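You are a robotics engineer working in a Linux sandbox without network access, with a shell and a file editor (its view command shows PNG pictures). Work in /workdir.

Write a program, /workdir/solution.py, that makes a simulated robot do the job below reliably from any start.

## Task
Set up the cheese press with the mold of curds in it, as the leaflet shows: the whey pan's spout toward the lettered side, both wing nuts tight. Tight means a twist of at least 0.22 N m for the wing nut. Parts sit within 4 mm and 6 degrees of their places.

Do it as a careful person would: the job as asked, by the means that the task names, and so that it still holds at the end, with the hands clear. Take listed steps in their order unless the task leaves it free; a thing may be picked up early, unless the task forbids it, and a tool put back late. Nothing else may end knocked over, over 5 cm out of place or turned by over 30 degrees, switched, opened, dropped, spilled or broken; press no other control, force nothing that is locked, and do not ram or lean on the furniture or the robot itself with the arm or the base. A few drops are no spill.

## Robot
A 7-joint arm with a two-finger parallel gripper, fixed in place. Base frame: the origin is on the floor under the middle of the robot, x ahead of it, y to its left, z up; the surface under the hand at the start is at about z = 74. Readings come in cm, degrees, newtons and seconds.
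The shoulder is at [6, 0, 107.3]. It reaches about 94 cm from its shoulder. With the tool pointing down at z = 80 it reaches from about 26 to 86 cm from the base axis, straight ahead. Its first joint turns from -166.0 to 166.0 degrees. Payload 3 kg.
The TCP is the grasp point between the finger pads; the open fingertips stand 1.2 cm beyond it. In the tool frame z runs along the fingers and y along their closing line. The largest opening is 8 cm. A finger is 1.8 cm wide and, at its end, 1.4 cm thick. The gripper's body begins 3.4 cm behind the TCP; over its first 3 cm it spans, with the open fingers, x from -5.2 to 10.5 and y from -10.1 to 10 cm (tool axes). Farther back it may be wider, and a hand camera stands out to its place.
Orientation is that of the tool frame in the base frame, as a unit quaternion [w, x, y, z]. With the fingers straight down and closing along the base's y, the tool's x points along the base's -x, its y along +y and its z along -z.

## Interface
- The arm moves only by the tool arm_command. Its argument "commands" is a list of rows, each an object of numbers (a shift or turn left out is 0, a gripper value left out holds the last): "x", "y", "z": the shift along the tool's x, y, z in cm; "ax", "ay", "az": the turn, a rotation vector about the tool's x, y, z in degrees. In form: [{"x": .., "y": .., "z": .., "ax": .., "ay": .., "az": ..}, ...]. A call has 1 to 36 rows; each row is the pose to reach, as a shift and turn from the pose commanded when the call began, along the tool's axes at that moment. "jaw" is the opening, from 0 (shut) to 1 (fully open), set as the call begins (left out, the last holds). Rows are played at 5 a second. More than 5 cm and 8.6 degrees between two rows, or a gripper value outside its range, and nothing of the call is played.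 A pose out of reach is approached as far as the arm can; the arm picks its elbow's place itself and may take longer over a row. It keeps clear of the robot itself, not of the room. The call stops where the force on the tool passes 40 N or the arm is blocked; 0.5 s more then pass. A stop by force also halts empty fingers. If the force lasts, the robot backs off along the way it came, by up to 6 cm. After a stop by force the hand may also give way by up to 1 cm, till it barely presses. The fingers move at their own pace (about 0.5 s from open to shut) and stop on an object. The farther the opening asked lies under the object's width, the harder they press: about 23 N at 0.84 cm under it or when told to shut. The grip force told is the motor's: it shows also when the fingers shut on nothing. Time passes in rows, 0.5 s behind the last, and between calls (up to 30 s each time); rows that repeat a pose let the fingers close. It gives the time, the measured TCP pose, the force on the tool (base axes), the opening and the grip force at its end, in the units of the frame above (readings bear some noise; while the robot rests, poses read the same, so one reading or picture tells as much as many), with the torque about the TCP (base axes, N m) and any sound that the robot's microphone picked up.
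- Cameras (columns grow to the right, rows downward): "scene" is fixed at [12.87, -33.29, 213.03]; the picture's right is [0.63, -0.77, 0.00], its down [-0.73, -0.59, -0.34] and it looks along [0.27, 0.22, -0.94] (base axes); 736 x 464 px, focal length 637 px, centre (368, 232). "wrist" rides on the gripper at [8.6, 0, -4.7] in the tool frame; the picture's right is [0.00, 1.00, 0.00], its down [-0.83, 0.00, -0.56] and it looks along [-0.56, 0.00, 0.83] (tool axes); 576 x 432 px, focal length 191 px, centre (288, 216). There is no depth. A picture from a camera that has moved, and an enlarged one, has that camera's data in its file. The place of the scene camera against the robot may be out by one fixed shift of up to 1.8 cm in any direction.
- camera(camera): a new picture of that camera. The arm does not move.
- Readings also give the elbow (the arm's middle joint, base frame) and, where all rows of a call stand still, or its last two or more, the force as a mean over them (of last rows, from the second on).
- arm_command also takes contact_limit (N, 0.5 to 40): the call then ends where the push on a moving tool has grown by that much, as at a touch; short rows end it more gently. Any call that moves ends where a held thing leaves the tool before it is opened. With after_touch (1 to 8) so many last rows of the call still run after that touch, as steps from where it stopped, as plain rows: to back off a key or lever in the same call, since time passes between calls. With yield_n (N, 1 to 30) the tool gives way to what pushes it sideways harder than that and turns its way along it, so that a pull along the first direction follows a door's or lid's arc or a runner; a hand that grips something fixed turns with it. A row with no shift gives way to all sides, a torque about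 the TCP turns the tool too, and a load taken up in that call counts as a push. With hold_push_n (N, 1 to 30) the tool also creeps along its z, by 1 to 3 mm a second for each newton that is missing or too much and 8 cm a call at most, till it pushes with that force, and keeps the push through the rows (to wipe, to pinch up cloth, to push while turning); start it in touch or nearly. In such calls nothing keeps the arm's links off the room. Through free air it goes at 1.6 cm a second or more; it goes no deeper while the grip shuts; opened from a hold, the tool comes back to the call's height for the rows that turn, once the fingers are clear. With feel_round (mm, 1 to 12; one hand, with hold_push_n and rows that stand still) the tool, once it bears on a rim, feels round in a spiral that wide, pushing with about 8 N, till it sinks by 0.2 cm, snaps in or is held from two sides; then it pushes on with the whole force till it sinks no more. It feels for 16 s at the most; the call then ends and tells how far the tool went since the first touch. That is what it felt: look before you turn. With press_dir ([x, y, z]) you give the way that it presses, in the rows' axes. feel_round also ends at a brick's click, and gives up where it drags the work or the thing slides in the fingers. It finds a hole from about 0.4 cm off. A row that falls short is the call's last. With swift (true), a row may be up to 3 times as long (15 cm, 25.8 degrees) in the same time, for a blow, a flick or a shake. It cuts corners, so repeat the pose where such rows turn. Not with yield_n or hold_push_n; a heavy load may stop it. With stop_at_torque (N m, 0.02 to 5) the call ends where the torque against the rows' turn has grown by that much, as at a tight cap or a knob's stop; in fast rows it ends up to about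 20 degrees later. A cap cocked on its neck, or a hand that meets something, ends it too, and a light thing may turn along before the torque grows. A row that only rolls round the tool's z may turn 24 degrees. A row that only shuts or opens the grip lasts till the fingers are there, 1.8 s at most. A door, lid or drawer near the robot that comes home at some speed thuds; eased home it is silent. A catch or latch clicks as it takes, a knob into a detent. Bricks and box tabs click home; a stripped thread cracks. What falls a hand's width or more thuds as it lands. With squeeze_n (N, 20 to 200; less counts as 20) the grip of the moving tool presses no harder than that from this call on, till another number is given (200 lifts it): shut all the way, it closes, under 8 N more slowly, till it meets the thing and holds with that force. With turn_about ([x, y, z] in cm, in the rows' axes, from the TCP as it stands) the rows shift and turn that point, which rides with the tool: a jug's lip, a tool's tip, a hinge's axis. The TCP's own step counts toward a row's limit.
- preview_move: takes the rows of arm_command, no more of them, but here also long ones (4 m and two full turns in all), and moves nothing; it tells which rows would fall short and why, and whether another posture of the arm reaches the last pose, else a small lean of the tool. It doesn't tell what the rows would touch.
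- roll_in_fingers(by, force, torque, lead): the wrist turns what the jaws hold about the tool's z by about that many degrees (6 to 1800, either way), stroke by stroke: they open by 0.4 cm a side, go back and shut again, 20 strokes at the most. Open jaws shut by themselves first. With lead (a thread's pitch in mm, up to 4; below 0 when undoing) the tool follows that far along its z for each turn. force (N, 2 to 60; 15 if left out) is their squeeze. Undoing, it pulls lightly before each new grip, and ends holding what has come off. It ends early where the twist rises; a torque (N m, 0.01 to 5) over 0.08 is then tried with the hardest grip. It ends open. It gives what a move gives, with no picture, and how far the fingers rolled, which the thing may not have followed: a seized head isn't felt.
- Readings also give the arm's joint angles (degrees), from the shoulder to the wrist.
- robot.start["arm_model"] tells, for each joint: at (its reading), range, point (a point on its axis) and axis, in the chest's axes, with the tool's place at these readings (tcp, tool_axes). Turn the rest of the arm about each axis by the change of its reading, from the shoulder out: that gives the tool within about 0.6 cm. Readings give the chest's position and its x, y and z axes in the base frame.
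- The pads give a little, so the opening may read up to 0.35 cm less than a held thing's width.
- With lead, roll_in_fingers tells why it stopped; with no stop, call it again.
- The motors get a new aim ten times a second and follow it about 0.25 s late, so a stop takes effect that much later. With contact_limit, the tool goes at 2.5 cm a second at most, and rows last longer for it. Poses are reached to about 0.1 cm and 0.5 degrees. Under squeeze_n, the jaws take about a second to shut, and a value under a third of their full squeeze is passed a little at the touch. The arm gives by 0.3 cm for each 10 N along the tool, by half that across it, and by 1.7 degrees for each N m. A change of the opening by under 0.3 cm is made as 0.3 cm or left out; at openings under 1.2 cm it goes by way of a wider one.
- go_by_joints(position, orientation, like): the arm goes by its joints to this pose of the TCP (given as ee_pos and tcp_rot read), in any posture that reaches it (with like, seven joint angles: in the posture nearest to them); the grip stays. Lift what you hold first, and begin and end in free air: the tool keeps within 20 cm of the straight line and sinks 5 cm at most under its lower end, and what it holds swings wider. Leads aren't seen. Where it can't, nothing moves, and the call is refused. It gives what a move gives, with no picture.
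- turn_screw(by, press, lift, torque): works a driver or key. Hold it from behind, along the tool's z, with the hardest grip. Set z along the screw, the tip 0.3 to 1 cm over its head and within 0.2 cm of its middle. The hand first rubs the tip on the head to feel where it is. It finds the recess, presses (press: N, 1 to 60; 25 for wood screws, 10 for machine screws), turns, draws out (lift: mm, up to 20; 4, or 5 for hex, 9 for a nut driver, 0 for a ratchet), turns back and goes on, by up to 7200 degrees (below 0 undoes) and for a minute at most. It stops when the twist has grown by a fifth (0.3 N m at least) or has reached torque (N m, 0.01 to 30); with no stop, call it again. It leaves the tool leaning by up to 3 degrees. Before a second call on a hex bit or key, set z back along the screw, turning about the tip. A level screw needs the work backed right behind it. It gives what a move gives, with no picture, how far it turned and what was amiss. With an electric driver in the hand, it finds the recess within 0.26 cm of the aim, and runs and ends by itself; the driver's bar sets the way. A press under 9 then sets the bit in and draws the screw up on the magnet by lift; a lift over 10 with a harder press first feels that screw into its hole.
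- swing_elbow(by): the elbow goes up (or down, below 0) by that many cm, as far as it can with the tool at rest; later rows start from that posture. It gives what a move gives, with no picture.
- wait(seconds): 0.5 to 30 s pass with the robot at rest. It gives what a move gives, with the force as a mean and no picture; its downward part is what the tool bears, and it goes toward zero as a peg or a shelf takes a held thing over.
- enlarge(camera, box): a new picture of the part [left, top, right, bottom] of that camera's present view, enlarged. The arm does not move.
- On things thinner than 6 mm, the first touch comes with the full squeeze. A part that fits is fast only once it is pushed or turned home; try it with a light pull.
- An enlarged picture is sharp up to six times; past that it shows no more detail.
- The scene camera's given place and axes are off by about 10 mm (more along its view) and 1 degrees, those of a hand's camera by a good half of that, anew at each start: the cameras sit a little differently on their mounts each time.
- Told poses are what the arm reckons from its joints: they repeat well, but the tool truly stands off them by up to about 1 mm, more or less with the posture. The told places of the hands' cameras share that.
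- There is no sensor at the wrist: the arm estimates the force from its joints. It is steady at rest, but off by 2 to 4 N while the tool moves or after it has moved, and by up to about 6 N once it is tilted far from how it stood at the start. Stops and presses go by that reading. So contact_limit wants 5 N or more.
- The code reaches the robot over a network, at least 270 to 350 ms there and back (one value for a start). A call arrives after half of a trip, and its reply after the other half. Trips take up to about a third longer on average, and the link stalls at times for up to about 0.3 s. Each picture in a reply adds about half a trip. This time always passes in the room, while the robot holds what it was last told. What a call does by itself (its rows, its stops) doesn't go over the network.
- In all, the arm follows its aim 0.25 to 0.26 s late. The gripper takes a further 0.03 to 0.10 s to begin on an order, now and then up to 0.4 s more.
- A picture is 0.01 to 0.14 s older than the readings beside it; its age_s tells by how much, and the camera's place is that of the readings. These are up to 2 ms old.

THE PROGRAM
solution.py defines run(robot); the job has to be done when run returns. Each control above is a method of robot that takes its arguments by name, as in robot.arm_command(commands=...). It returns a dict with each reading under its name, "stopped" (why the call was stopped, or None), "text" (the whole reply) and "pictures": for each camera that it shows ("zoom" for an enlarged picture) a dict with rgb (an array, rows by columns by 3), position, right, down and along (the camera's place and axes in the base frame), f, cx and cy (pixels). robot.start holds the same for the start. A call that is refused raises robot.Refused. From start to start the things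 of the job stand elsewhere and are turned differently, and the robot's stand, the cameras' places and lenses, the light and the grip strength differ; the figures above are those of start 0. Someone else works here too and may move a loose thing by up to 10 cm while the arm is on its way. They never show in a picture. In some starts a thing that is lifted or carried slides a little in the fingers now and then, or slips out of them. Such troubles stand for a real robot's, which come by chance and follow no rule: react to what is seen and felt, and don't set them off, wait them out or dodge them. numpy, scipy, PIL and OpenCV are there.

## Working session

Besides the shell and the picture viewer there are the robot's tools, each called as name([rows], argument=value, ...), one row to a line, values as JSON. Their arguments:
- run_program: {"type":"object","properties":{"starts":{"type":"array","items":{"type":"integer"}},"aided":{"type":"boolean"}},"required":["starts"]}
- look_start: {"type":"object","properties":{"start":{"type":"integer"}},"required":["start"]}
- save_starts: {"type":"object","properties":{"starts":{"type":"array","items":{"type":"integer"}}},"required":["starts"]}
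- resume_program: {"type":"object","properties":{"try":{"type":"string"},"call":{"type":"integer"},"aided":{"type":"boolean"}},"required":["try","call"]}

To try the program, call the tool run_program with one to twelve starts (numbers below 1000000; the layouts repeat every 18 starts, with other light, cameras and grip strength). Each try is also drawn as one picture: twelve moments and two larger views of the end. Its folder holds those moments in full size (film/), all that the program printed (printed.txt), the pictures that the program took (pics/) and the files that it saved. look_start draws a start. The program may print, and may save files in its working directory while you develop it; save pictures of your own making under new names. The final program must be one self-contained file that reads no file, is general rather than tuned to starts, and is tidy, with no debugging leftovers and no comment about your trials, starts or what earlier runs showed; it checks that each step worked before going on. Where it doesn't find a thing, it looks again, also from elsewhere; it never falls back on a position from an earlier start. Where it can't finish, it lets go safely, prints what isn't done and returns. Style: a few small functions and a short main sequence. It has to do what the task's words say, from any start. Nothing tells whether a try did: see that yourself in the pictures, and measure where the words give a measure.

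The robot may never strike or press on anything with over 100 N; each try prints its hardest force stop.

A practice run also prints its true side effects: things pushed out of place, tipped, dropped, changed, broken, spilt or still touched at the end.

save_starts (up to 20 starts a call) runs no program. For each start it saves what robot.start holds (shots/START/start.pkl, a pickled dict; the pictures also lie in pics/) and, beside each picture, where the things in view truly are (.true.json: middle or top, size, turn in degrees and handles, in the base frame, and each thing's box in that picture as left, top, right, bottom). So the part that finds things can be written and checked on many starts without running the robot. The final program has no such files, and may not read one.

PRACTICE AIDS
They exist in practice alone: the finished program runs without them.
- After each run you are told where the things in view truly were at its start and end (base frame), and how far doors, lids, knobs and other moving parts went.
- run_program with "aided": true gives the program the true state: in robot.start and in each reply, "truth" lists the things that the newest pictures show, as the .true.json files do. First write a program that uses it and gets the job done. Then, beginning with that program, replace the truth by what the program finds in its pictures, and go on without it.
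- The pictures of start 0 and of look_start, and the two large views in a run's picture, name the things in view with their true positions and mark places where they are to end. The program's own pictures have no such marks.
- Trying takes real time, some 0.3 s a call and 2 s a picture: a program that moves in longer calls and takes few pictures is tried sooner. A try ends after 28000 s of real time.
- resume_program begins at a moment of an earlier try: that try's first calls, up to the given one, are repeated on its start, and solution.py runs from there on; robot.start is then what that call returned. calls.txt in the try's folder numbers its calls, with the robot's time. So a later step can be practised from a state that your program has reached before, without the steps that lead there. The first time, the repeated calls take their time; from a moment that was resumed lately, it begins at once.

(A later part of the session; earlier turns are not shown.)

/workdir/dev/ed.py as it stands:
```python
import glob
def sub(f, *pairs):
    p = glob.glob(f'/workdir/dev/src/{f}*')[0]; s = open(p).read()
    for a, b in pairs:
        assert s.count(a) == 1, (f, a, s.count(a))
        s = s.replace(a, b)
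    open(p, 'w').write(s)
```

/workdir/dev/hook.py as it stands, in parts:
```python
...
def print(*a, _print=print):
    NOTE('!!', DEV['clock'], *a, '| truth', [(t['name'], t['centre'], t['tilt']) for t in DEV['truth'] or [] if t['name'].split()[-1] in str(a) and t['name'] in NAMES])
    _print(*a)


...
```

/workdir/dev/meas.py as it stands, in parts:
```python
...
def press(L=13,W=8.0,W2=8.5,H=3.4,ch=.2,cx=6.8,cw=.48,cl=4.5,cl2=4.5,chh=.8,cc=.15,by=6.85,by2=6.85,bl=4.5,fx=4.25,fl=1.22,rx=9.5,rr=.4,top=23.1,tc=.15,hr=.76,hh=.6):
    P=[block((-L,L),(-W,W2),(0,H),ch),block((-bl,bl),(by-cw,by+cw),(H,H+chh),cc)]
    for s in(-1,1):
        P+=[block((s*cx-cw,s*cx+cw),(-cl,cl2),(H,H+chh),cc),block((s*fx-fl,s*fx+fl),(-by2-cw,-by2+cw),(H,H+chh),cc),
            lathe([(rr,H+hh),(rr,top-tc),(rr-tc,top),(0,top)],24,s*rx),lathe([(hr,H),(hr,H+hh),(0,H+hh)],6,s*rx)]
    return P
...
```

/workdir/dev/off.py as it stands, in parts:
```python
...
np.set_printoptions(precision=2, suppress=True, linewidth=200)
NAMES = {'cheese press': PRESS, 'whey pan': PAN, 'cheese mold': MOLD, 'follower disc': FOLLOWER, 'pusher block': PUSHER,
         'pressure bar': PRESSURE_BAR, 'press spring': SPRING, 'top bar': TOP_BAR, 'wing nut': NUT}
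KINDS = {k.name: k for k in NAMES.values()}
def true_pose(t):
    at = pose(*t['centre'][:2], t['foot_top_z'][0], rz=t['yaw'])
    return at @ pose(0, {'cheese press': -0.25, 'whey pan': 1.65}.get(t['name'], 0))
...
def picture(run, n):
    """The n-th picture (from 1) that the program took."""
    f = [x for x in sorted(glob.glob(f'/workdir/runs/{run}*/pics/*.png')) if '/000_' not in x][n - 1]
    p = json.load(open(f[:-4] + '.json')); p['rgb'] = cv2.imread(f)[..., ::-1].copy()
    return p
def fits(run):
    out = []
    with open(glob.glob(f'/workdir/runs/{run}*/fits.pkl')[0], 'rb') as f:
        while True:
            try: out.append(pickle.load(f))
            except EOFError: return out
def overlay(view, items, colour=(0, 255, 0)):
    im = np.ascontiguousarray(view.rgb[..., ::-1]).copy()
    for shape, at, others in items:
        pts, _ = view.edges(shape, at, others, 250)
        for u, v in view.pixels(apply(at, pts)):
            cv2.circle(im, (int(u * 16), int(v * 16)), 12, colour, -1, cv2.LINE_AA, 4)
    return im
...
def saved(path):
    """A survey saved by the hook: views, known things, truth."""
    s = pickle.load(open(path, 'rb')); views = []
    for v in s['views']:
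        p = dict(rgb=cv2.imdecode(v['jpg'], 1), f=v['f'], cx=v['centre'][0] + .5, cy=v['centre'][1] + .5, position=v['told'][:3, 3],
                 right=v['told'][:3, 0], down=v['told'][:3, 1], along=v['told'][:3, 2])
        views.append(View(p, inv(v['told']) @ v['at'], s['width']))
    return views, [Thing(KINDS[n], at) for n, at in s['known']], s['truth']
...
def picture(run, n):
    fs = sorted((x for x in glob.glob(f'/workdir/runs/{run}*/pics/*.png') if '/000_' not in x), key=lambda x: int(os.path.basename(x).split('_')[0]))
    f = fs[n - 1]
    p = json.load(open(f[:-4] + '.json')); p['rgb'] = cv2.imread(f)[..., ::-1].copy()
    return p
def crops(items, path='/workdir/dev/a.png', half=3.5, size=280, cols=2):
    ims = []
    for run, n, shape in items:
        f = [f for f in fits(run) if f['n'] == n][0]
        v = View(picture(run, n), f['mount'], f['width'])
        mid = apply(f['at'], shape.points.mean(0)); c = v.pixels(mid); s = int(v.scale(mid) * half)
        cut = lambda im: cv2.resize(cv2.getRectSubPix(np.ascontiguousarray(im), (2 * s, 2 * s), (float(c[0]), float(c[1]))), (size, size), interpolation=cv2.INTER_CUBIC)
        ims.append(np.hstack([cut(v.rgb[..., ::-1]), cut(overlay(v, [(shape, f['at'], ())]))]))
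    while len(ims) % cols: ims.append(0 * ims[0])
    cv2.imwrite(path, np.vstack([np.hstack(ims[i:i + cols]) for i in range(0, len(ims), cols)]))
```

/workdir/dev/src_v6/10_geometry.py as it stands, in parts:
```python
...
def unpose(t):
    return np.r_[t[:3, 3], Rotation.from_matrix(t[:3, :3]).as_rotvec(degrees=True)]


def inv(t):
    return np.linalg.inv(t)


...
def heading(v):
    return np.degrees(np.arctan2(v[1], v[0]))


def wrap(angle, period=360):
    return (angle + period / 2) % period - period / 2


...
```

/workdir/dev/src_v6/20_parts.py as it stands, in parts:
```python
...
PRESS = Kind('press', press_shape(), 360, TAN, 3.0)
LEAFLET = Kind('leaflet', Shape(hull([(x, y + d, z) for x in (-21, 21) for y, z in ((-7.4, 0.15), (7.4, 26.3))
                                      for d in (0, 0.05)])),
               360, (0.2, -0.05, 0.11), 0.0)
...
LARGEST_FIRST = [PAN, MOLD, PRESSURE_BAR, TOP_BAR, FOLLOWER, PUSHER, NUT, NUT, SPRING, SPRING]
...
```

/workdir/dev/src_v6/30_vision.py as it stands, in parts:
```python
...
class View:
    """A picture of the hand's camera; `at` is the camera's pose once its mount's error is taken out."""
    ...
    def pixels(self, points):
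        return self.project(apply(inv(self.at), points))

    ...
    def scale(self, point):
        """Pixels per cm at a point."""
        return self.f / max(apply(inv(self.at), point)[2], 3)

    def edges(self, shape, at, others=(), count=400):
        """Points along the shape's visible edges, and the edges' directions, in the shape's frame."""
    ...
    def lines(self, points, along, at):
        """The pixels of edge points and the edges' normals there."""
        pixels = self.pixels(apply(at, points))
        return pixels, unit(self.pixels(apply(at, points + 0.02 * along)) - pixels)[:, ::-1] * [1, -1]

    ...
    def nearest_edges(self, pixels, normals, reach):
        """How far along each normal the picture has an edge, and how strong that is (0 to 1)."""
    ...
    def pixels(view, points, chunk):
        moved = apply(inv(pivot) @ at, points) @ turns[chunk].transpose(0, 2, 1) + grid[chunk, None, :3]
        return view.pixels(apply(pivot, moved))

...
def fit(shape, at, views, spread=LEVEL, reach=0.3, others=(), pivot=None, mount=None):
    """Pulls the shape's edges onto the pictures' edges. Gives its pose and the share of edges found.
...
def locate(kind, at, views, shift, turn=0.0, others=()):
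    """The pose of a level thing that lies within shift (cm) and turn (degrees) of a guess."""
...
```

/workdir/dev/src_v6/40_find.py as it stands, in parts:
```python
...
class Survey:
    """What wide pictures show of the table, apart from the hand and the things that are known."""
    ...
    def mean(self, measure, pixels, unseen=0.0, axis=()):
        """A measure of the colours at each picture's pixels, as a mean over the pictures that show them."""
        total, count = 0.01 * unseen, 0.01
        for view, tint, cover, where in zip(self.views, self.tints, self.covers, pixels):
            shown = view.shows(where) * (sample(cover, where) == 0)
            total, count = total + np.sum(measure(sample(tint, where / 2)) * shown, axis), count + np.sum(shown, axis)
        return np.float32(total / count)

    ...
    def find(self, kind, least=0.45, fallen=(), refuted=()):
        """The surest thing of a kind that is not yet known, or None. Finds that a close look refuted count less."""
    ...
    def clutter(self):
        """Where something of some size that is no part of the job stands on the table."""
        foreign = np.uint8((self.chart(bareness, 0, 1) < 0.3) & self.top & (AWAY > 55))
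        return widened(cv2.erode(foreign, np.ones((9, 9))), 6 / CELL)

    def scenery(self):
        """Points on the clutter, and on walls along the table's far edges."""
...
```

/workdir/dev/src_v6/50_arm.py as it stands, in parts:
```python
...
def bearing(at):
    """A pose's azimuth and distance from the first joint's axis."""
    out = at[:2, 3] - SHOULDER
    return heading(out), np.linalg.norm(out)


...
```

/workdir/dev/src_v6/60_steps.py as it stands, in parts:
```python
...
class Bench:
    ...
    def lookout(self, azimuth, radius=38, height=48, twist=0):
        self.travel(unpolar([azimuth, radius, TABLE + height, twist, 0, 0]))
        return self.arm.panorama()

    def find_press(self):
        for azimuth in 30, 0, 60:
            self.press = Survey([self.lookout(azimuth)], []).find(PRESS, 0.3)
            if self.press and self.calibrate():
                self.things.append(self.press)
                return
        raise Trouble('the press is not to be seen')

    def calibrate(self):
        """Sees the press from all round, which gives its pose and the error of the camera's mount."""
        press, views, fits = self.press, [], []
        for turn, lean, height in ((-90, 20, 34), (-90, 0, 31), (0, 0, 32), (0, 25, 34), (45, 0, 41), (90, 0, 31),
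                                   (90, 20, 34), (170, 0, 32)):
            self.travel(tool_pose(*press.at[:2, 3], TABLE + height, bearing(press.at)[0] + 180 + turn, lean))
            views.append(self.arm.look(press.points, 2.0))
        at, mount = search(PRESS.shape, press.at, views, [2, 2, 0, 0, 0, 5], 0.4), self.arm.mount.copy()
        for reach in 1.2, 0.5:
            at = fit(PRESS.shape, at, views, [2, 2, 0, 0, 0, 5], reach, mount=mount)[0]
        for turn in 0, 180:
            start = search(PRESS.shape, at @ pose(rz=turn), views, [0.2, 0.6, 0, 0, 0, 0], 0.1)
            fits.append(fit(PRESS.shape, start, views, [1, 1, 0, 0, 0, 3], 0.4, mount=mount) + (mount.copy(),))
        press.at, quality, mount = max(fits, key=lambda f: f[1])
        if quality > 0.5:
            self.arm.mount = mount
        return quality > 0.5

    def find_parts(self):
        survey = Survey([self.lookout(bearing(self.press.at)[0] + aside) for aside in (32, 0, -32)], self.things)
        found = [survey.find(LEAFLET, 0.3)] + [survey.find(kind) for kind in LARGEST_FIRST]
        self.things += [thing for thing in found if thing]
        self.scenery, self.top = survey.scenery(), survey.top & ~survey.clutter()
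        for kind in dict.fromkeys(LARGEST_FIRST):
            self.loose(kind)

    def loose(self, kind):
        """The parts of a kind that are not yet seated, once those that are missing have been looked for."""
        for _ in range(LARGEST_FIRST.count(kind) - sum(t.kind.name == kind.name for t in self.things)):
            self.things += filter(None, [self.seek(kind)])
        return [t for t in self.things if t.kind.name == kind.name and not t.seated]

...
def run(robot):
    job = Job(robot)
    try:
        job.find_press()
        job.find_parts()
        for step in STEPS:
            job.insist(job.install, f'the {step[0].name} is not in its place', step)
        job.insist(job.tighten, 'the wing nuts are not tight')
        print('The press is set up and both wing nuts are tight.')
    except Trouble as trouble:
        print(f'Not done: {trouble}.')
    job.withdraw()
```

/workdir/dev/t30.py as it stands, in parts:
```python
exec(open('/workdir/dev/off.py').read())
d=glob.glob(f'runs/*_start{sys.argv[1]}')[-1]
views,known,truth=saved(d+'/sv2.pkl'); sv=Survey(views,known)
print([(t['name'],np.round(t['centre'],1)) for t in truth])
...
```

```bash
cd /workdir; for d in runs/051_* runs/042_* runs/039_*; do echo -n "$d "; grep -a "cheese press.*mount" $d/log.txt | head -4 | awk '{q=$6; if (q>m) {m=q; l=$0}} END{print l}' | sed 's/.*cheese press//; s/at \[.*err/err/'; done; cat runs/051_start111/printed.txt | head -30; grep -a "fit p.*cheese press" runs/051_start111/log.txt | head
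```

```text
runs/051_start102  q 0.93 err [0.08 0.   0.  ] 0.3 true tilt 0 mount [-0.51  0.45 -0.56 -0.71  0.15  0.28]
runs/051_start103  q 0.94 err [-0.17  0.11  0.  ] 0.2 true tilt 0 mount [ 0.61 -0.29  0.66 -0.01 -0.37 -0.07]
runs/051_start104  q 0.9 err [-0.17 -0.06  0.  ] -0.0 true tilt 0 mount [0.39 0.05 0.5  0.15 0.38 0.27]
runs/051_start105  q 0.92 err [0.01 0.08 0.  ] -0.1 true tilt 0 mount [ 0.21  0.24 -1.27 -0.13  0.14  0.18]
runs/051_start106  q 0.92 err [-0.08 -0.04  0.  ] 0.1 true tilt 0 mount [ 0.63  0.36 -0.11 -0.1  -0.2  -0.61]
runs/051_start107  q 0.93 err [0.1  0.18 0.  ] -0.4 true tilt 0 mount [-0.02  0.17  0.17 -0.35  0.47  0.34]
runs/051_start108  q 0.92 err [ 0.05 -0.09  0.  ] 0.1 true tilt 0 mount [ 0.17 -0.32  0.36  0.38  0.15 -0.07]
runs/051_start109  q 0.93 err [-0.03 -0.15  0.  ] 0.3 true tilt 0 mount [-0.09  0.3  -0.5  -0.03 -0.01 -0.32]
runs/051_start110  q 0.94 err [-0.09  0.    0.  ] 0.0 true tilt 0 mount [ 0.06  0.33  0.83 -0.4  -0.68  0.09]
runs/051_start111  q 0.88 err [-0.27  0.17  0.  ] -0.6 true tilt 0 mount [0.26 0.1  0.94 0.52 0.39 0.67]
runs/051_start112  q 0.92 err [-0.07 -0.1   0.  ] -0.4 true tilt 0 mount [-1.08 -0.04 -0.3   0.24 -0.17  0.12]
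runs/051_start113  q 0.93 err [ 0.03 -0.08  0.  ] 0.3 true tilt 0 mount [-0.14  0.05  1.31  0.02 -0.94  0.08]
runs/042_start100  q 0.93 err [ 0.2  -0.01  0.  ] 0.2 true tilt 0 mount [ 0.48  0.26 -0.76 -0.27 -0.41  0.15]
runs/042_start101  q 0.91 err [ 0.12 -0.01  0.  ] -0.3 true tilt 0 mount [-0.26  0.11 -0.11 -0.39  0.07  0.29]
runs/042_start90  q 0.94 err [-0.11 -0.19  0.  ] 0.1 true tilt 0 mount [ 0.58  0.07  0.06  0.01  0.31 -0.48]
runs/042_start91  q 0.93 err [ 0.13 -0.05  0.  ] -0.6 true tilt 0 mount [-0.3  -0.14  0.06 -0.34  0.2  -0.15]
runs/042_start92  q 0.94 err [0.07 0.13 0.  ] 0.0 true tilt 0 mount [-0.17 -0.35 -0.37  0.32  0.12 -0.09]
runs/042_start93  q 0.92 err [-0.1   0.03  0.  ] -0.2 true tilt 0 mount [0.36 0.36 0.62 0.41 0.78 0.1 ]
runs/042_start94  q 0.92 err [-0.03 -0.06  0.  ] -0.5 true tilt 0 mount [-0.08  0.52  0.69 -0.16  0.63 -0.38]
runs/042_start95  q 0.92 err [-0.12  0.08  0.  ] 0.5 true tilt 0 mount [-0.07 -0.41  0.63  0.18  0.06 -0.08]
runs/042_start96  q 0.94 err [-0.04  0.03  0.  ] 0.3 true tilt 0 mount [-0.12  0.59  0.06  0.15 -0.07  0.17]
runs/042_start97  q 0.94 err [-0.02  0.13  0.  ] 0.4 true tilt 0 mount [ 0.37 -0.04  0.68  0.17 -0.05 -0.08]
runs/042_start98  q 0.95 err [-0.14  0.03  0.  ] 0.1 true tilt 0 mount [-0.24  0.6  -0.81  0.48 -0.    0.02]
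runs/042_start99  q 0.93 err [-0.09 -0.1   0.  ] -0.1 true tilt 0 mount [ 0.93  0.3  -1.05 -0.53 -0.25 -0.36]
runs/039_start74  q 0.93 err [-0.02  0.12  0.  ] 0.1 true tilt 0 mount [-0.06 -0.39  0.61  0.   -0.26 -0.01]
runs/039_start76  q 0.91 err [0.06 0.03 0.  ] -0.4 true tilt 0 mount [ 0.54 -0.24 -0.41 -0.08  0.21  0.4 ]
runs/039_start78  q 0.9 err [-0.03  0.12  0.  ] 0.2 true tilt 0 mount [ 0.57 -0.25 -0.67  0.71 -0.02 -0.18]
runs/039_start79  q 0.94 err [0.19 0.03 0.  ] 0.3 true tilt 0 mount [ 0.07 -0.15 -0.61  0.08  0.47 -0.42]
runs/039_start80  q 0.93 err [-0.1   0.03  0.  ] 0.1 true tilt 0 mount [-0.27 -0.37 -0.42 -0.22 -0.3   0.64]
runs/039_start84  q 0.93 err [ 0.11 -0.    0.  ] 0.3 true tilt 0 mount [ 0.11 -0.2   0.29 -0.48  0.12 -0.18]
runs/039_start86  q 0.91 err [-0.13 -0.19  0.  ] -0.0 true tilt 0 mount [ 0.31  0.17 -0.71 -0.57 -0.11  0.19]
runs/039_start87  q 0.92 err [ 0.07 -0.06  0.  ] -0.3 true tilt 0 mount [-0.36  0.23 -0.38  0.46 -0.37 -0.11]
runs/039_start88  q 0.95 err [0.03 0.13 0.  ] 0.2 true tilt 0 mount [-0.2  -0.22 -0.31 -0.05 -0.09  0.42]
runs/039_start89  q 0.92 err [ 0.05 -0.11  0.  ] -0.3 true tilt 0 mount [ 0.97 -0.4  -1.29  0.24 -0.55 -0.96]
Again: the whey pan is not to be seen.
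Again: the whey pan is not to be seen.
Again: the whey pan is not to be seen.
Again: the whey pan is not to be seen.
Again: the whey pan is not to be seen.
Again: the whey pan is not to be seen.
Again: the whey pan is not to be seen.
Again: the whey pan is not to be seen.
Again: the whey pan is not to be seen.
Again: the whey pan is not to be seen.
Again: the whey pan is not to be seen.
Again: the whey pan is not to be seen.
Again: the whey pan is not to be seen.
Again: the whey pan is not to be seen.
Again: the whey pan is not to be seen.
Again: the whey pan is not to be seen.
Not done: the whey pan is not in its place.
 fit p15 cheese press q 0.87 at [21.88 41.37 74.  ] tilt 0.0 moved [-0.32 -0.14  0.    0.    0.    0.57] err [-0.27  0.17  0.  ] -0.6 true tilt 0 mount [0.24 0.05 0.93 0.44 0.41 0.69]
 fit p15 cheese press q 0.88 at [21.88 41.37 74.  ] tilt 0.0 moved [-0.   -0.    0.    0.    0.   -0.01] err [-0.27  0.17  0.  ] -0.6 true tilt 0 mount [0.26 0.1  0.94 0.52 0.39 0.67]
 fit p15 cheese press q 0.88 at [21.88 41.37 74.  ] tilt 0.0 moved [ 0.    0.    0.    0.    0.   -0.01] err [-0.27  0.17  0.  ] -0.6 true tilt 0 mount [0.26 0.11 0.94 0.54 0.39 0.67]
 fit p15 cheese press q 0.54 at [21.88 41.36 74.  ] tilt 0.0 moved [-0.    0.01  0.    0.    0.   -0.1 ] err [-0.27  0.16  0.  ] 179.3 true tilt 0 mount [0.24 0.12 0.96 0.59 0.4  0.77]
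```

```bash
cd /workdir; cat > dev/t31.py <<'EOF'
exec(open('/workdir/dev/off.py').read())
d=glob.glob(f'runs/*_start{sys.argv[1]}')[-1]
views,known,truth=saved(d+'/sv2.pkl'); sv=Survey(views,known)
ims=[]
for name in ('whey pan','pressure bar','top bar','pusher block','cheese mold','follower disc'):
    t=[t for t in truth if t['name']==name][0]; kind=NAMES[name]; at0=true_pose(t)
    row=[]
    out=[]
    for v in views:
        at,q=locate(kind,at0,[v],1.0,5,sv.known)
        pts,al=v.edges(kind.shape,at,sv.known)
        if len(pts)>10:
            px,nm=v.lines(pts,al,at); off,st=v.nearest_edges(px,nm,2.0)
            out.append(f'{at[:2,3]-at0[:2,3]} q {q:.2f} str {st.mean():.2f} in {(abs(off)<1).mean():.2f} sc {v.scale(at[:3,3]):.1f}')
        c=v.pixels(at[:3,3]); s=int(v.scale(at[:3,3])*13)
        cut=lambda im: cv2.resize(cv2.getRectSubPix(np.ascontiguousarray(im),(2*s,2*s),(float(c[0]),float(c[1]))),(240,240),interpolation=cv2.INTER_CUBIC)
        row.append(cut(v.rgb[...,::-1])); row.append(cut(overlay(v,[(kind.shape,at,())])))
    print(name,out, 'all',locate(kind,at0,views,1.0,5,sv.known)[1]); ims.append(np.hstack(row))
cv2.imwrite('dev/a.png',np.vstack(ims[:4]))
EOF
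python3 dev/t31.py 93;python3 dev/t31.py 111
```

```text
whey pan ['[0.04 0.01] q 0.72 str 0.92 in 0.78 sc 9.7', '[ 0.02 -0.01] q 0.71 str 0.86 in 0.80 sc 9.7', '[-0.1   0.03] q 0.80 str 0.87 in 0.90 sc 11.8'] all 0.6514148116111755
pressure bar ['[ 0.07 -0.03] q 0.97 str 0.97 in 0.99 sc 8.7', '[ 0.04 -0.03] q 0.98 str 0.99 in 0.99 sc 8.7', '[-0.08  0.  ] q 0.98 str 0.99 in 1.00 sc 10.6'] all 0.9510030150413513
top bar ['[ 0.08 -0.04] q 0.99 str 1.00 in 0.99 sc 8.6', '[ 0.05 -0.04] q 0.98 str 1.00 in 0.98 sc 8.0', '[-0.07 -0.01] q 0.99 str 1.00 in 0.99 sc 9.1'] all 0.9529101848602295
pusher block ['[0.09 0.04] q 0.97 str 0.99 in 0.98 sc 8.5', '[0.06 0.03] q 0.95 str 1.00 in 0.96 sc 8.9', '[-0.07  0.08] q 1.00 str 1.00 in 1.00 sc 11.6'] all 0.8044975996017456
cheese mold ['[0.08 0.04] q 0.79 str 0.92 in 0.83 sc 15.8', '[0.01 0.01] q 0.93 str 0.94 in 0.97 sc 12.4', '[-0.12  0.04] q 0.95 str 0.98 in 0.96 sc 11.4'] all 0.6409241557121277
follower disc ['[ 0.   -0.02] q 0.84 str 0.87 in 0.95 sc 12.8', '[-0.11 -0.  ] q 0.82 str 0.88 in 0.92 sc 10.6'] all 0.8035038113594055
whey pan ['[-0.33 -0.1 ] q 0.72 str 0.92 in 0.75 sc 9.7', '[-0.24  0.23] q 0.70 str 0.85 in 0.80 sc 9.8', '[-0.21  0.65] q 0.67 str 0.87 in 0.82 sc 11.7'] all 0.44531774520874023
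pressure bar ['[-0.26 -0.2 ] q 0.95 str 0.96 in 0.98 sc 8.8', '[-0.14  0.17] q 0.98 str 0.99 in 0.99 sc 8.7', '[-0.07  0.62] q 0.91 str 0.99 in 0.92 sc 10.5'] all 0.4062565863132477
top bar ['[-0.33 -0.4 ] q 0.97 str 1.00 in 0.99 sc 8.7', '[-0.14  0.01] q 0.99 str 1.00 in 0.99 sc 8.1', '[-0.    0.52] q 0.98 str 1.00 in 0.98 sc 9.1'] all 0.32190781831741333
pusher block ['[-0.17 -0.03] q 0.98 str 0.99 in 0.99 sc 8.6', '[-0.16  0.36] q 0.97 str 1.00 in 0.98 sc 9.0', '[-0.18  0.86] q 1.00 str 1.00 in 1.00 sc 11.5'] all 0.43699729442596436
cheese mold ['[-0.61 -0.15] q 0.80 str 0.91 in 0.86 sc 16.0', '[-0.46  0.07] q 0.90 str 0.92 in 0.95 sc 12.4', '[-0.3   0.29] q 0.93 str 0.96 in 0.95 sc 11.5'] all 0.45081281661987305
follower disc ['[-0.64 -0.  ] q 0.86 str 0.89 in 0.95 sc 12.8', '[-0.41  0.17] q 0.84 str 0.91 in 0.93 sc 10.6'] all 0.630365788936615
```

View /workdir/dev/a.png

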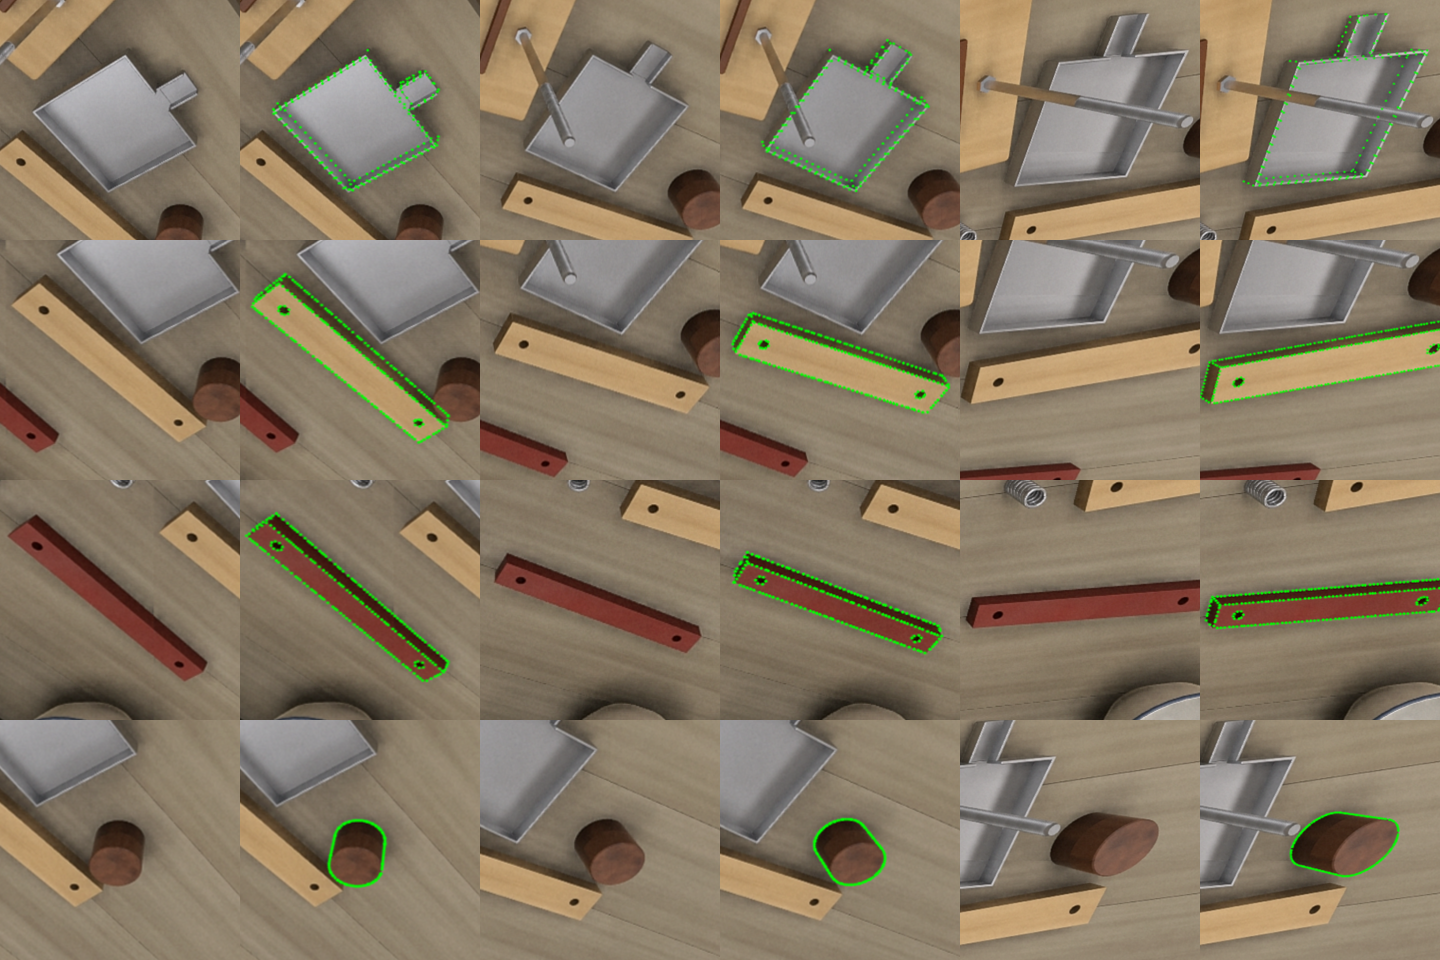

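```bash
cd /workdir; cat > dev/t32.py <<'EOF'
exec(open('/workdir/dev/off.py').read())
run=sys.argv[1]
d=glob.glob(f'runs/*_start{run}')[-1]; r=os.path.basename(d)
F=[f for f in fits(r) if f['name']=='cheese press'][:4]; f=max(F,key=lambda f:f['q'])
views=[View(picture(r,n),f['mount'],8.0) for n in range(f['n']-7,f['n']+1)]
ims=[]
for v in views:
    at,q=fit(PRESS.shape,f['at'],[v],[1,1,1,0,0,3],0.3)
    at2,q2=fit(PRESS.shape,f['at'],[v],[1e-4,1e-4,0,0,0,1e-4],0.3)
    print(v.f, unpose(inv(f['at'])@at),round(q,2),round(q2,2))
    ims.append(cv2.resize(overlay(v,[(PRESS.shape,f['at'],())]),(432,324),interpolation=cv2.INTER_AREA))
cv2.imwrite('dev/a.png',np.vstack([np.hstack(ims[:4]),np.hstack(ims[4:])]))
EOF
python3 dev/t32.py 110; python3 dev/t32.py 111
```

```text
362.6 [-0.02 -0.   -0.04  0.    0.   -0.01] 0.93 0.92
282.7 [ 0.    0.   -0.04  0.    0.    0.02] 0.91 0.92
390.9 [ 0.01 -0.    0.03  0.    0.   -0.05] 0.93 0.94
475.2 [ 0.    0.01 -0.    0.    0.   -0.  ] 0.93 0.93
395.6 [-0.   -0.    0.01  0.    0.   -0.01] 0.98 0.96
282.7 [ 0.    0.01  0.02  0.    0.   -0.01] 0.97 0.95
362.6 [ 0.   -0.01 -0.01  0.    0.   -0.03] 0.97 0.98
390.9 [ 0.   -0.    0.02  0.    0.    0.06] 0.91 0.91
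373.7 [ 0.01  0.01 -0.05  0.    0.   -0.02] 0.89 0.9
278.4 [ 0.03  0.02 -0.01  0.    0.   -0.08] 0.83 0.83
395.6 [ 0.04  0.01  0.02  0.    0.   -0.12] 0.86 0.79
489.2 [ 0.   -0.01  0.    0.    0.   -0.06] 0.91 0.9
386.4 [-0.04 -0.03  0.06  0.    0.    0.03] 0.94 0.94
276.5 [ 0.01 -0.01  0.04  0.    0.    0.05] 0.92 0.92
372.4 [-0.03  0.01 -0.03  0.    0.    0.14] 0.93 0.91
391.8 [-0.04  0.03  0.04  0.    0.    0.19] 0.79 0.78
```

View /workdir/dev/a.png

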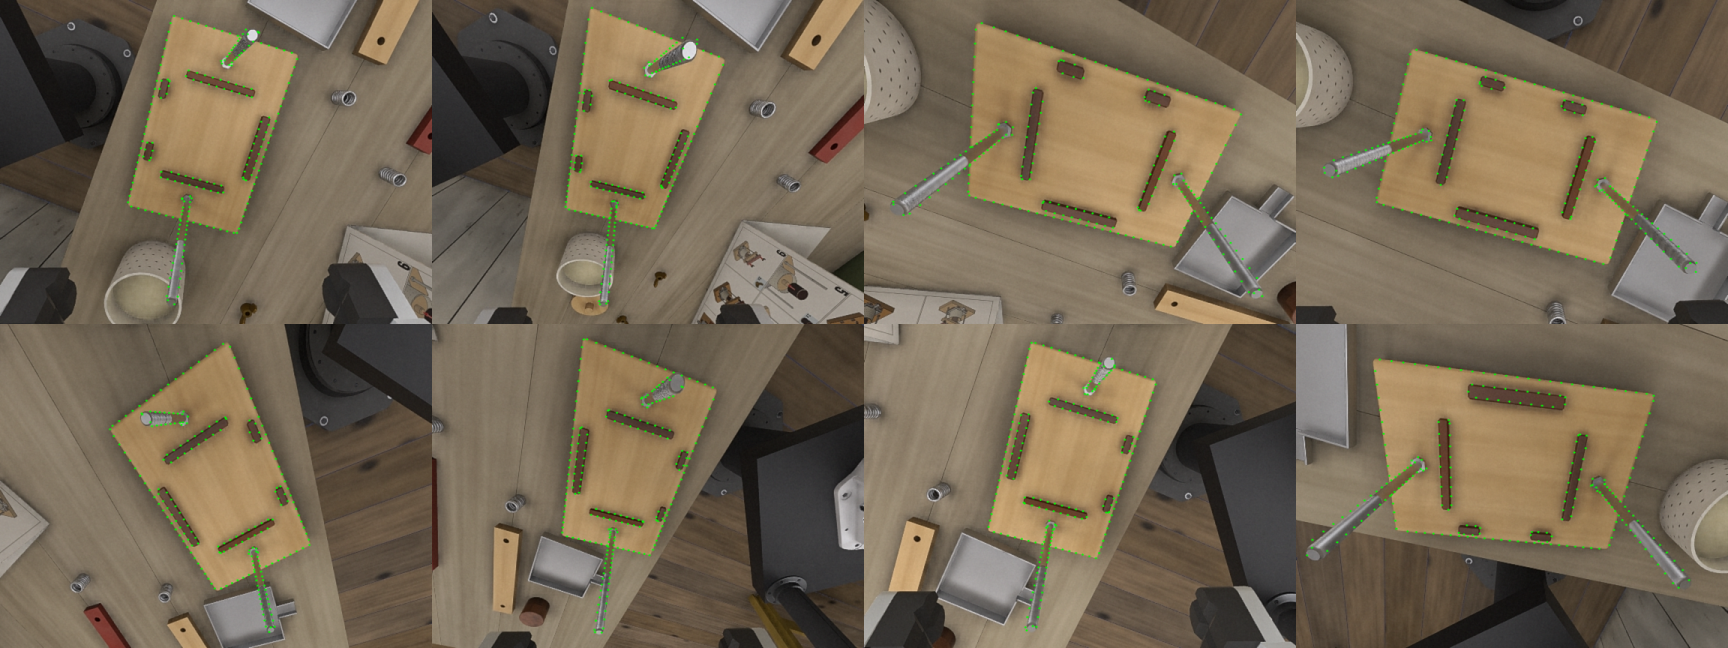

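```bash
cd /workdir; cat > dev/t33.py <<'EOF'
exec(open('/workdir/dev/off.py').read())
def spread(views,truth,known):
    out=[];qs=[]
    for name in ('pressure bar','top bar','pusher block','follower disc'):
        t=[t for t in truth if t['name']==name][0]; kind=NAMES[name]; at0=true_pose(t)
        e=[]
        for v in views:
            at,q=locate(kind,at0,[v],1.0,5,known)
            if q>0.75: e.append(at[:2,3]-at0[:2,3])
        if len(e)>1: out.append(np.linalg.norm(np.ptp(e,axis=0)))
        qs.append(locate(kind,at0,views,1.0,5,known)[1])
    return np.mean(out),np.min(qs)
for d in sorted(sum((glob.glob(f'runs/{a}*') for a in sys.argv[1:]),[]), key=lambda d:int(d.split('start')[1])):
    r=os.path.basename(d)
    F=[f for f in fits(r) if f['name']=='cheese press'][:4]; f=max(F,key=lambda f:f['q'])
    views=[View(picture(r,n),f['mount'],8.0) for n in range(f['n']-7,f['n']+1)]
    wide,known,truth=saved(d+'/sv2.pkl')
    k=[(PRESS.shape,f['at'])]
    a=spread(wide,truth,k)
    mount=f['mount'].copy(); at=f['at']
    for reach in 0.6,0.4:
        at,q=fit(PRESS.shape,at,views+wide,[1,1,0,0,0,3],reach,mount=mount)
    b=spread(wide,truth,k)
    t=[t for t in truth if t['name']=='cheese press'][0]
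    print(r,'before %.2f q %.2f after %.2f q %.2f'%(*a,*b),'press q %.2f'%q,'dmount',unpose(inv(f['mount'])@mount),'dpress',unpose(inv(f['at'])@at)[[0,1,5]],'err',(at-true_pose(t))[:2,3],round(wrap(heading(at[:2,0])-t['yaw']),1),flush=True)
EOF
(python3 dev/t33.py 051 > /tmp/a.txt &  python3 dev/t33.py 042 > /tmp/b.txt; wait); cat /tmp/a.txt /tmp/b.txt
```

```text
051_start102 before 0.15 q 0.83 after 0.09 q 0.82 press q 0.92 dmount [ 0.02  0.    0.02  0.01 -0.02 -0.07] dpress [-0.   -0.    0.08] err [0.08 0.  ] 0.3
051_start103 before 0.11 q 0.81 after 0.08 q 0.88 press q 0.91 dmount [-0.02 -0.04  0.03 -0.04  0.04  0.01] dpress [ 0.  0. -0.] err [-0.17  0.1 ] 0.2
051_start104 before 0.08 q 0.74 after 0.07 q 0.74 press q 0.89 dmount [ 0.01  0.   -0.01 -0.01 -0.01 -0.02] dpress [ 0.   -0.    0.02] err [-0.17 -0.06] -0.0
051_start105 before 0.16 q 0.67 after 0.09 q 0.78 press q 0.90 dmount [-0.01 -0.02  0.01 -0.03 -0.01  0.09] dpress [ 0.    0.   -0.09] err [0.01 0.08] -0.2
051_start106 before 0.07 q 0.78 after 0.05 q 0.78 press q 0.91 dmount [ 0.01  0.02  0.02  0.04 -0.02 -0.02] dpress [0.   0.   0.01] err [-0.08 -0.04] 0.1
051_start107 before 0.08 q 0.85 after 0.06 q 0.84 press q 0.93 dmount [ 0.02 -0.02  0.   -0.02 -0.04  0.04] dpress [-0.   -0.   -0.06] err [0.1  0.18] -0.4
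051_start108 before 0.05 q 0.83 after 0.05 q 0.83 press q 0.91 dmount [-0.    0.01 -0.01  0.01 -0.    0.04] dpress [ 0.   -0.   -0.04] err [ 0.05 -0.09] 0.0
051_start109 before 0.13 q 0.76 after 0.06 q 0.84 press q 0.92 dmount [-0.06 -0.    0.01 -0.    0.15 -0.16] dpress [-0.  -0.   0.2] err [-0.03 -0.15] 0.5
051_start110 before 0.17 q 0.69 after 0.08 q 0.81 press q 0.92 dmount [ 0.02  0.02  0.01  0.05 -0.02 -0.1 ] dpress [-0.   -0.01  0.07] err [-0.09  0.01] 0.1
051_start111 before 0.75 q 0.32 after 0.07 q 0.86 press q 0.83 dmount [ 0.12 -0.   -0.01 -0.01 -0.1  -0.51] dpress [-0.01 -0.    0.46] err [-0.28  0.17] -0.2
051_start112 before 0.07 q 0.80 after 0.05 q 0.83 press q 0.91 dmount [ 0.03  0.02 -0.02  0.02 -0.05 -0.01] dpress [0. 0. 0.] err [-0.07 -0.1 ] -0.4
051_start113 before 0.23 q 0.66 after 0.06 q 0.81 press q 0.91 dmount [-0.01 -0.01  0.02 -0.01  0.06 -0.21] dpress [-0.01  0.01  0.21] err [ 0.04 -0.08] 0.5
042_start90 before 0.11 q 0.77 after 0.05 q 0.84 press q 0.92 dmount [ 0.03  0.    0.    0.01 -0.08  0.13] dpress [-0.    0.   -0.15] err [-0.11 -0.19] -0.0
042_start91 before 0.14 q 0.76 after 0.05 q 0.82 press q 0.92 dmount [-0.03  0.02  0.    0.04  0.09 -0.14] dpress [ 0.   -0.    0.15] err [ 0.13 -0.05] -0.5
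042_start92 before 0.13 q 0.81 after 0.09 q 0.81 press q 0.90 dmount [-0.04  0.02  0.03  0.06  0.09 -0.13] dpress [-0.   -0.    0.14] err [0.07 0.13] 0.2
042_start93 before 0.15 q 0.80 after 0.16 q 0.73 press q 0.89 dmount [-0.03 -0.02  0.03 -0.02  0.05  0.05] dpress [ 0.    0.   -0.03] err [-0.1   0.04] -0.2
042_start94 before 0.18 q 0.79 after 0.18 q 0.79 press q 0.86 dmount [-0.    0.03 -0.01  0.05  0.01 -0.02] dpress [-0.    0.    0.02] err [-0.03 -0.06] -0.4
042_start95 before 0.06 q 0.79 after 0.03 q 0.79 press q 0.90 dmount [ 0.05  0.01  0.    0.03 -0.09  0.03] dpress [-0.    0.   -0.05] err [-0.11  0.08] 0.5
042_start96 before 0.05 q 0.86 after 0.04 q 0.86 press q 0.94 dmount [ 0.01 -0.    0.   -0.   -0.02  0.02] dpress [-0.   -0.   -0.04] err [-0.04  0.02] 0.3
042_start97 before 0.07 q 0.81 after 0.08 q 0.81 press q 0.91 dmount [-0.03  0.02  0.01  0.05  0.04 -0.01] dpress [0.   0.   0.03] err [-0.01  0.13] 0.4
042_start98 before 0.04 q 0.82 after 0.05 q 0.81 press q 0.93 dmount [ 0.02  0.02 -0.01  0.03 -0.04  0.02] dpress [-0.   -0.   -0.02] err [-0.14  0.03] 0.1
042_start99 before 0.15 q 0.78 after 0.04 q 0.85 press q 0.92 dmount [-0.02 -0.   -0.    0.    0.07 -0.15] dpress [ 0.01 -0.    0.17] err [-0.09 -0.09] 0.1
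042_start100 before 0.21 q 0.75 after 0.17 q 0.77 press q 0.90 dmount [-0.01 -0.04  0.03 -0.05  0.02 -0.05] dpress [-0.    0.    0.05] err [ 0.21 -0.01] 0.2
042_start101 before 0.20 q 0.73 after 0.07 q 0.81 press q 0.90 dmount [ 0.02  0.01  0.01  0.02 -0.01 -0.09] dpress [-0.  -0.   0.1] err [ 0.13 -0.  ] -0.2
```

```bash
cd /workdir/dev; cat main0.py main8.py; python3 - <<'EOF'
from ed import sub
sub('60',
('''    def find_press(self):
        for azimuth in 30, 0, 60:
            self.press = Survey([self.lookout(azimuth)], []).find(PRESS, 0.3)
            if self.press and self.calibrate():
                self.things.append(self.press)
                return
''','''    def find_press(self):
        """Finds the press. Gives wide pictures of the table."""
        for azimuth in 30, 0, 60:
            self.press = Survey([self.lookout(azimuth)], []).find(PRESS, 0.3)
            if self.press and (wide := self.calibrate()):
                self.things.append(self.press)
                return wide
'''),
('''"""Sees the press from all round, which gives its pose and the error of the camera's mount."""''',
 '''"""Sees the press from all round and from afar, which gives its pose and the error of the camera's mount."""'''),
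('''        if quality > 0.5:
            self.arm.mount = mount
        return quality > 0.5

    def find_parts(self):
        survey = Survey([self.lookout(bearing(self.press.at)[0] + aside) for aside in (32, 0, -32)], self.things)
        found = [survey.find(LEAFLET, 0.3)] + [survey.find(kind) for kind in LARGEST_FIRST]
        self.things += [thing for thing in found if thing]
        self.scenery, self.top = survey.scenery(), survey.top & ~survey.clutter()
        for kind in dict.fromkeys(LARGEST_FIRST):
            self.loose(kind)
''','''        if quality < 0.5:
            return None
        self.arm.mount, wide = mount, [self.lookout(bearing(press.at)[0] + aside) for aside in (32, 0, -32)]
        for reach in 0.6, 0.4:
            press.at = fit(PRESS.shape, press.at, views + wide, [1, 1, 0, 0, 0, 3], reach, mount=mount)[0]
        return wide

    def find_parts(self, views):
        """Finds the parts in wide pictures, or else by looking further. What is left over in those is scenery."""
        survey = Survey(views, self.things)
        self.things += filter(None, [survey.find(LEAFLET, 0.3)] + [survey.find(kind) for kind in LARGEST_FIRST])
        self.scenery, self.top = survey.scenery(), survey.top
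        for kind in dict.fromkeys(LARGEST_FIRST):
            self.loose(kind)
        self.scenery = Survey(views, self.things, self.top).scenery()
'''),
('''        job.find_press()
        job.find_parts()
''','''        job.find_parts(job.find_press())
'''))
EOF
sed -i 's/job.find_parts()/job.find_parts(wide)/; s/job.find_press()/wide = job.find_press()/' main0.py; cat main0.py; cd ..; grep -an "Again\|force on\|!!" runs/051_start109/log.txt runs/051_start103/log.txt runs/051_start104/log.txt runs/051_start113/log.txt | grep -av TOUCH | cut -c1-330
```

```text
main = _run
def main(robot):
    job = restore(robot, BLOB)
    carry_on(job)
main = _run
runs/051_start109/log.txt:71:   #78 167s arm 5 [-0.35 -0.01  1.66  0.    0.   -0.  ] {'contact_limit': 7} -> [31.68 37.9  79.79] F [-0.5  0.9  1.8] M [-0.15  0.08  0.08] w 0.3 26.1 88 stopped in row 5: the force on the tool passed its limit at  
runs/051_start109/log.txt:644:!! 1174.5 The press is set up and both wing nuts are tight. | truth [('cheese press', [36.8, 40.2, 85.5], 0), ('wing nut', [33.2, 49.0, 96.9], 0), ('wing nut', [40.8, 31.6, 96.9], 0)]
runs/051_start103/log.txt:58:!! 131.0 Again: the arm did not arrive (stopped in row 5: the held thing left the tool; the commanded pose is now the measured one). | truth []
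runs/051_start103/log.txt:108:!! 216.3 Again: the mold is not where it was. | truth [('cheese mold', [33.9, -33.0, 78.1], 0)]
runs/051_start103/log.txt:160:!! 322.9 Again: the arm did not arrive (stopped in row 3: the held thing left the tool; the commanded pose is now the measured one). | truth []
runs/051_start103/log.txt:278:!! 511.4 Again: the arm did not arrive (stopped in row 6: the held thing left the tool; the commanded pose is now the measured one). | truth []
runs/051_start103/log.txt:298:!! 545.2 Again: the arm did not arrive (stopped in row 3: the held thing left the tool; the commanded pose is now the measured one). | truth []
runs/051_start103/log.txt:313:!! 570.9 Again: the spring is not where it was. | truth [('press spring', [61.5, -15.2, 75.0], 90), ('press spring', [58.8, -25.3, 75.0], 90)]
runs/051_start103/log.txt:327:!! 599.6 Again: the spring is not where it was. | truth [('press spring', [61.5, -15.2, 75.0], 90), ('press spring', [58.8, -25.3, 75.0], 90)]
runs/051_start103/log.txt:369:!! 688.0 Again: the spring is not where it was. | truth [('press spring', [61.5, -15.2, 75.0], 90), ('press spring', [34.0, -41.6, 75.0], 90)]
runs/051_start103/log.txt:469:!! 899.4 Again: the spring is not where it was. | truth [('press spring', [37.3, -41.8, 75.0], 90), ('press spring', [46.4, 10.3, 92.5], 0)]
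runs/051_start103/log.txt:582:!! 1115.3 Again: the arm did not arrive (stopped in row 6: the held thing left the tool; the commanded pose is now the measured one). | truth []
runs/051_start103/log.txt:711:!! 1331.9 Again: the arm did not arrive (stopped in row 3: the held thing left the tool; the commanded pose is now the measured one). | truth []
runs/051_start103/log.txt:737:!! 1379.7 Again: the arm did not arrive (stopped in row 10: the held thing left the tool; the commanded pose is now the measured one). | truth []
runs/051_start103/log.txt:764:!! 1434.0 Again: the arm did not arrive (stopped in row 27: the held thing left the tool; the commanded pose is now the measured one). | truth []
runs/051_start103/log.txt:1008:!! 1909.0 The press is set up and both wing nuts are tight. | truth [('cheese press', [47.2, 1.0, 85.5], 0), ('wing nut', [47.5, -8.5, 96.9], 0), ('wing nut', [46.4, 10.5, 96.9], 0)]
runs/051_start104/log.txt:55:!! 128.9 Again: the arm did not arrive (stopped in row 3: the held thing left the tool; the commanded pose is now the measured one). | truth []
runs/051_start104/log.txt:143:!! 273.5 Again: the follower disc is not where it was. | truth [('follower disc', [49.1, -41.2, 75.6], 0)]
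runs/051_start104/log.txt:230:!! 416.6 Again: the arm did not arrive (stopped in row 8: the held thing left the tool; the commanded pose is now the measured one). | truth []
runs/051_start104/log.txt:494:!! 840.5 Again: the arm cannot go there (it found no way there; nothing moved). | truth []
runs/051_start104/log.txt:738:!! 1317.8 The press is set up and both wing nuts are tight. | truth [('cheese press', [45.9, 6.1, 85.5], 0), ('wing nut', [36.4, 7.3, 96.9], 0), ('wing nut', [55.3, 5.3, 96.9], 0)]
runs/051_start113/log.txt:85:!! 185.1 Again: the mold is not where it was. | truth [('cheese mold', [49.3, 23.2, 78.1], 0)]
runs/051_start113/log.txt:213:!! 399.7 Again: the pusher block is not in the fingers as it was. | truth [('pusher block', [-0.2, 76.2, 76.2], 0)]
runs/051_start113/log.txt:371:!! 665.6 Again: the top bar is not where it was. | truth [('pressure bar', [35.4, 46.5, 89.9], 0), ('top bar', [34.6, 72.7, 74.8], 0)]
runs/051_start113/log.txt:781:!! 1419.2 The press is set up and both wing nuts are tight. | truth [('cheese press', [35.6, 46.6, 85.5], 0), ('wing nut', [31.7, 55.3, 96.9], 0), ('wing nut', [38.9, 37.7, 96.9], 0)]
```

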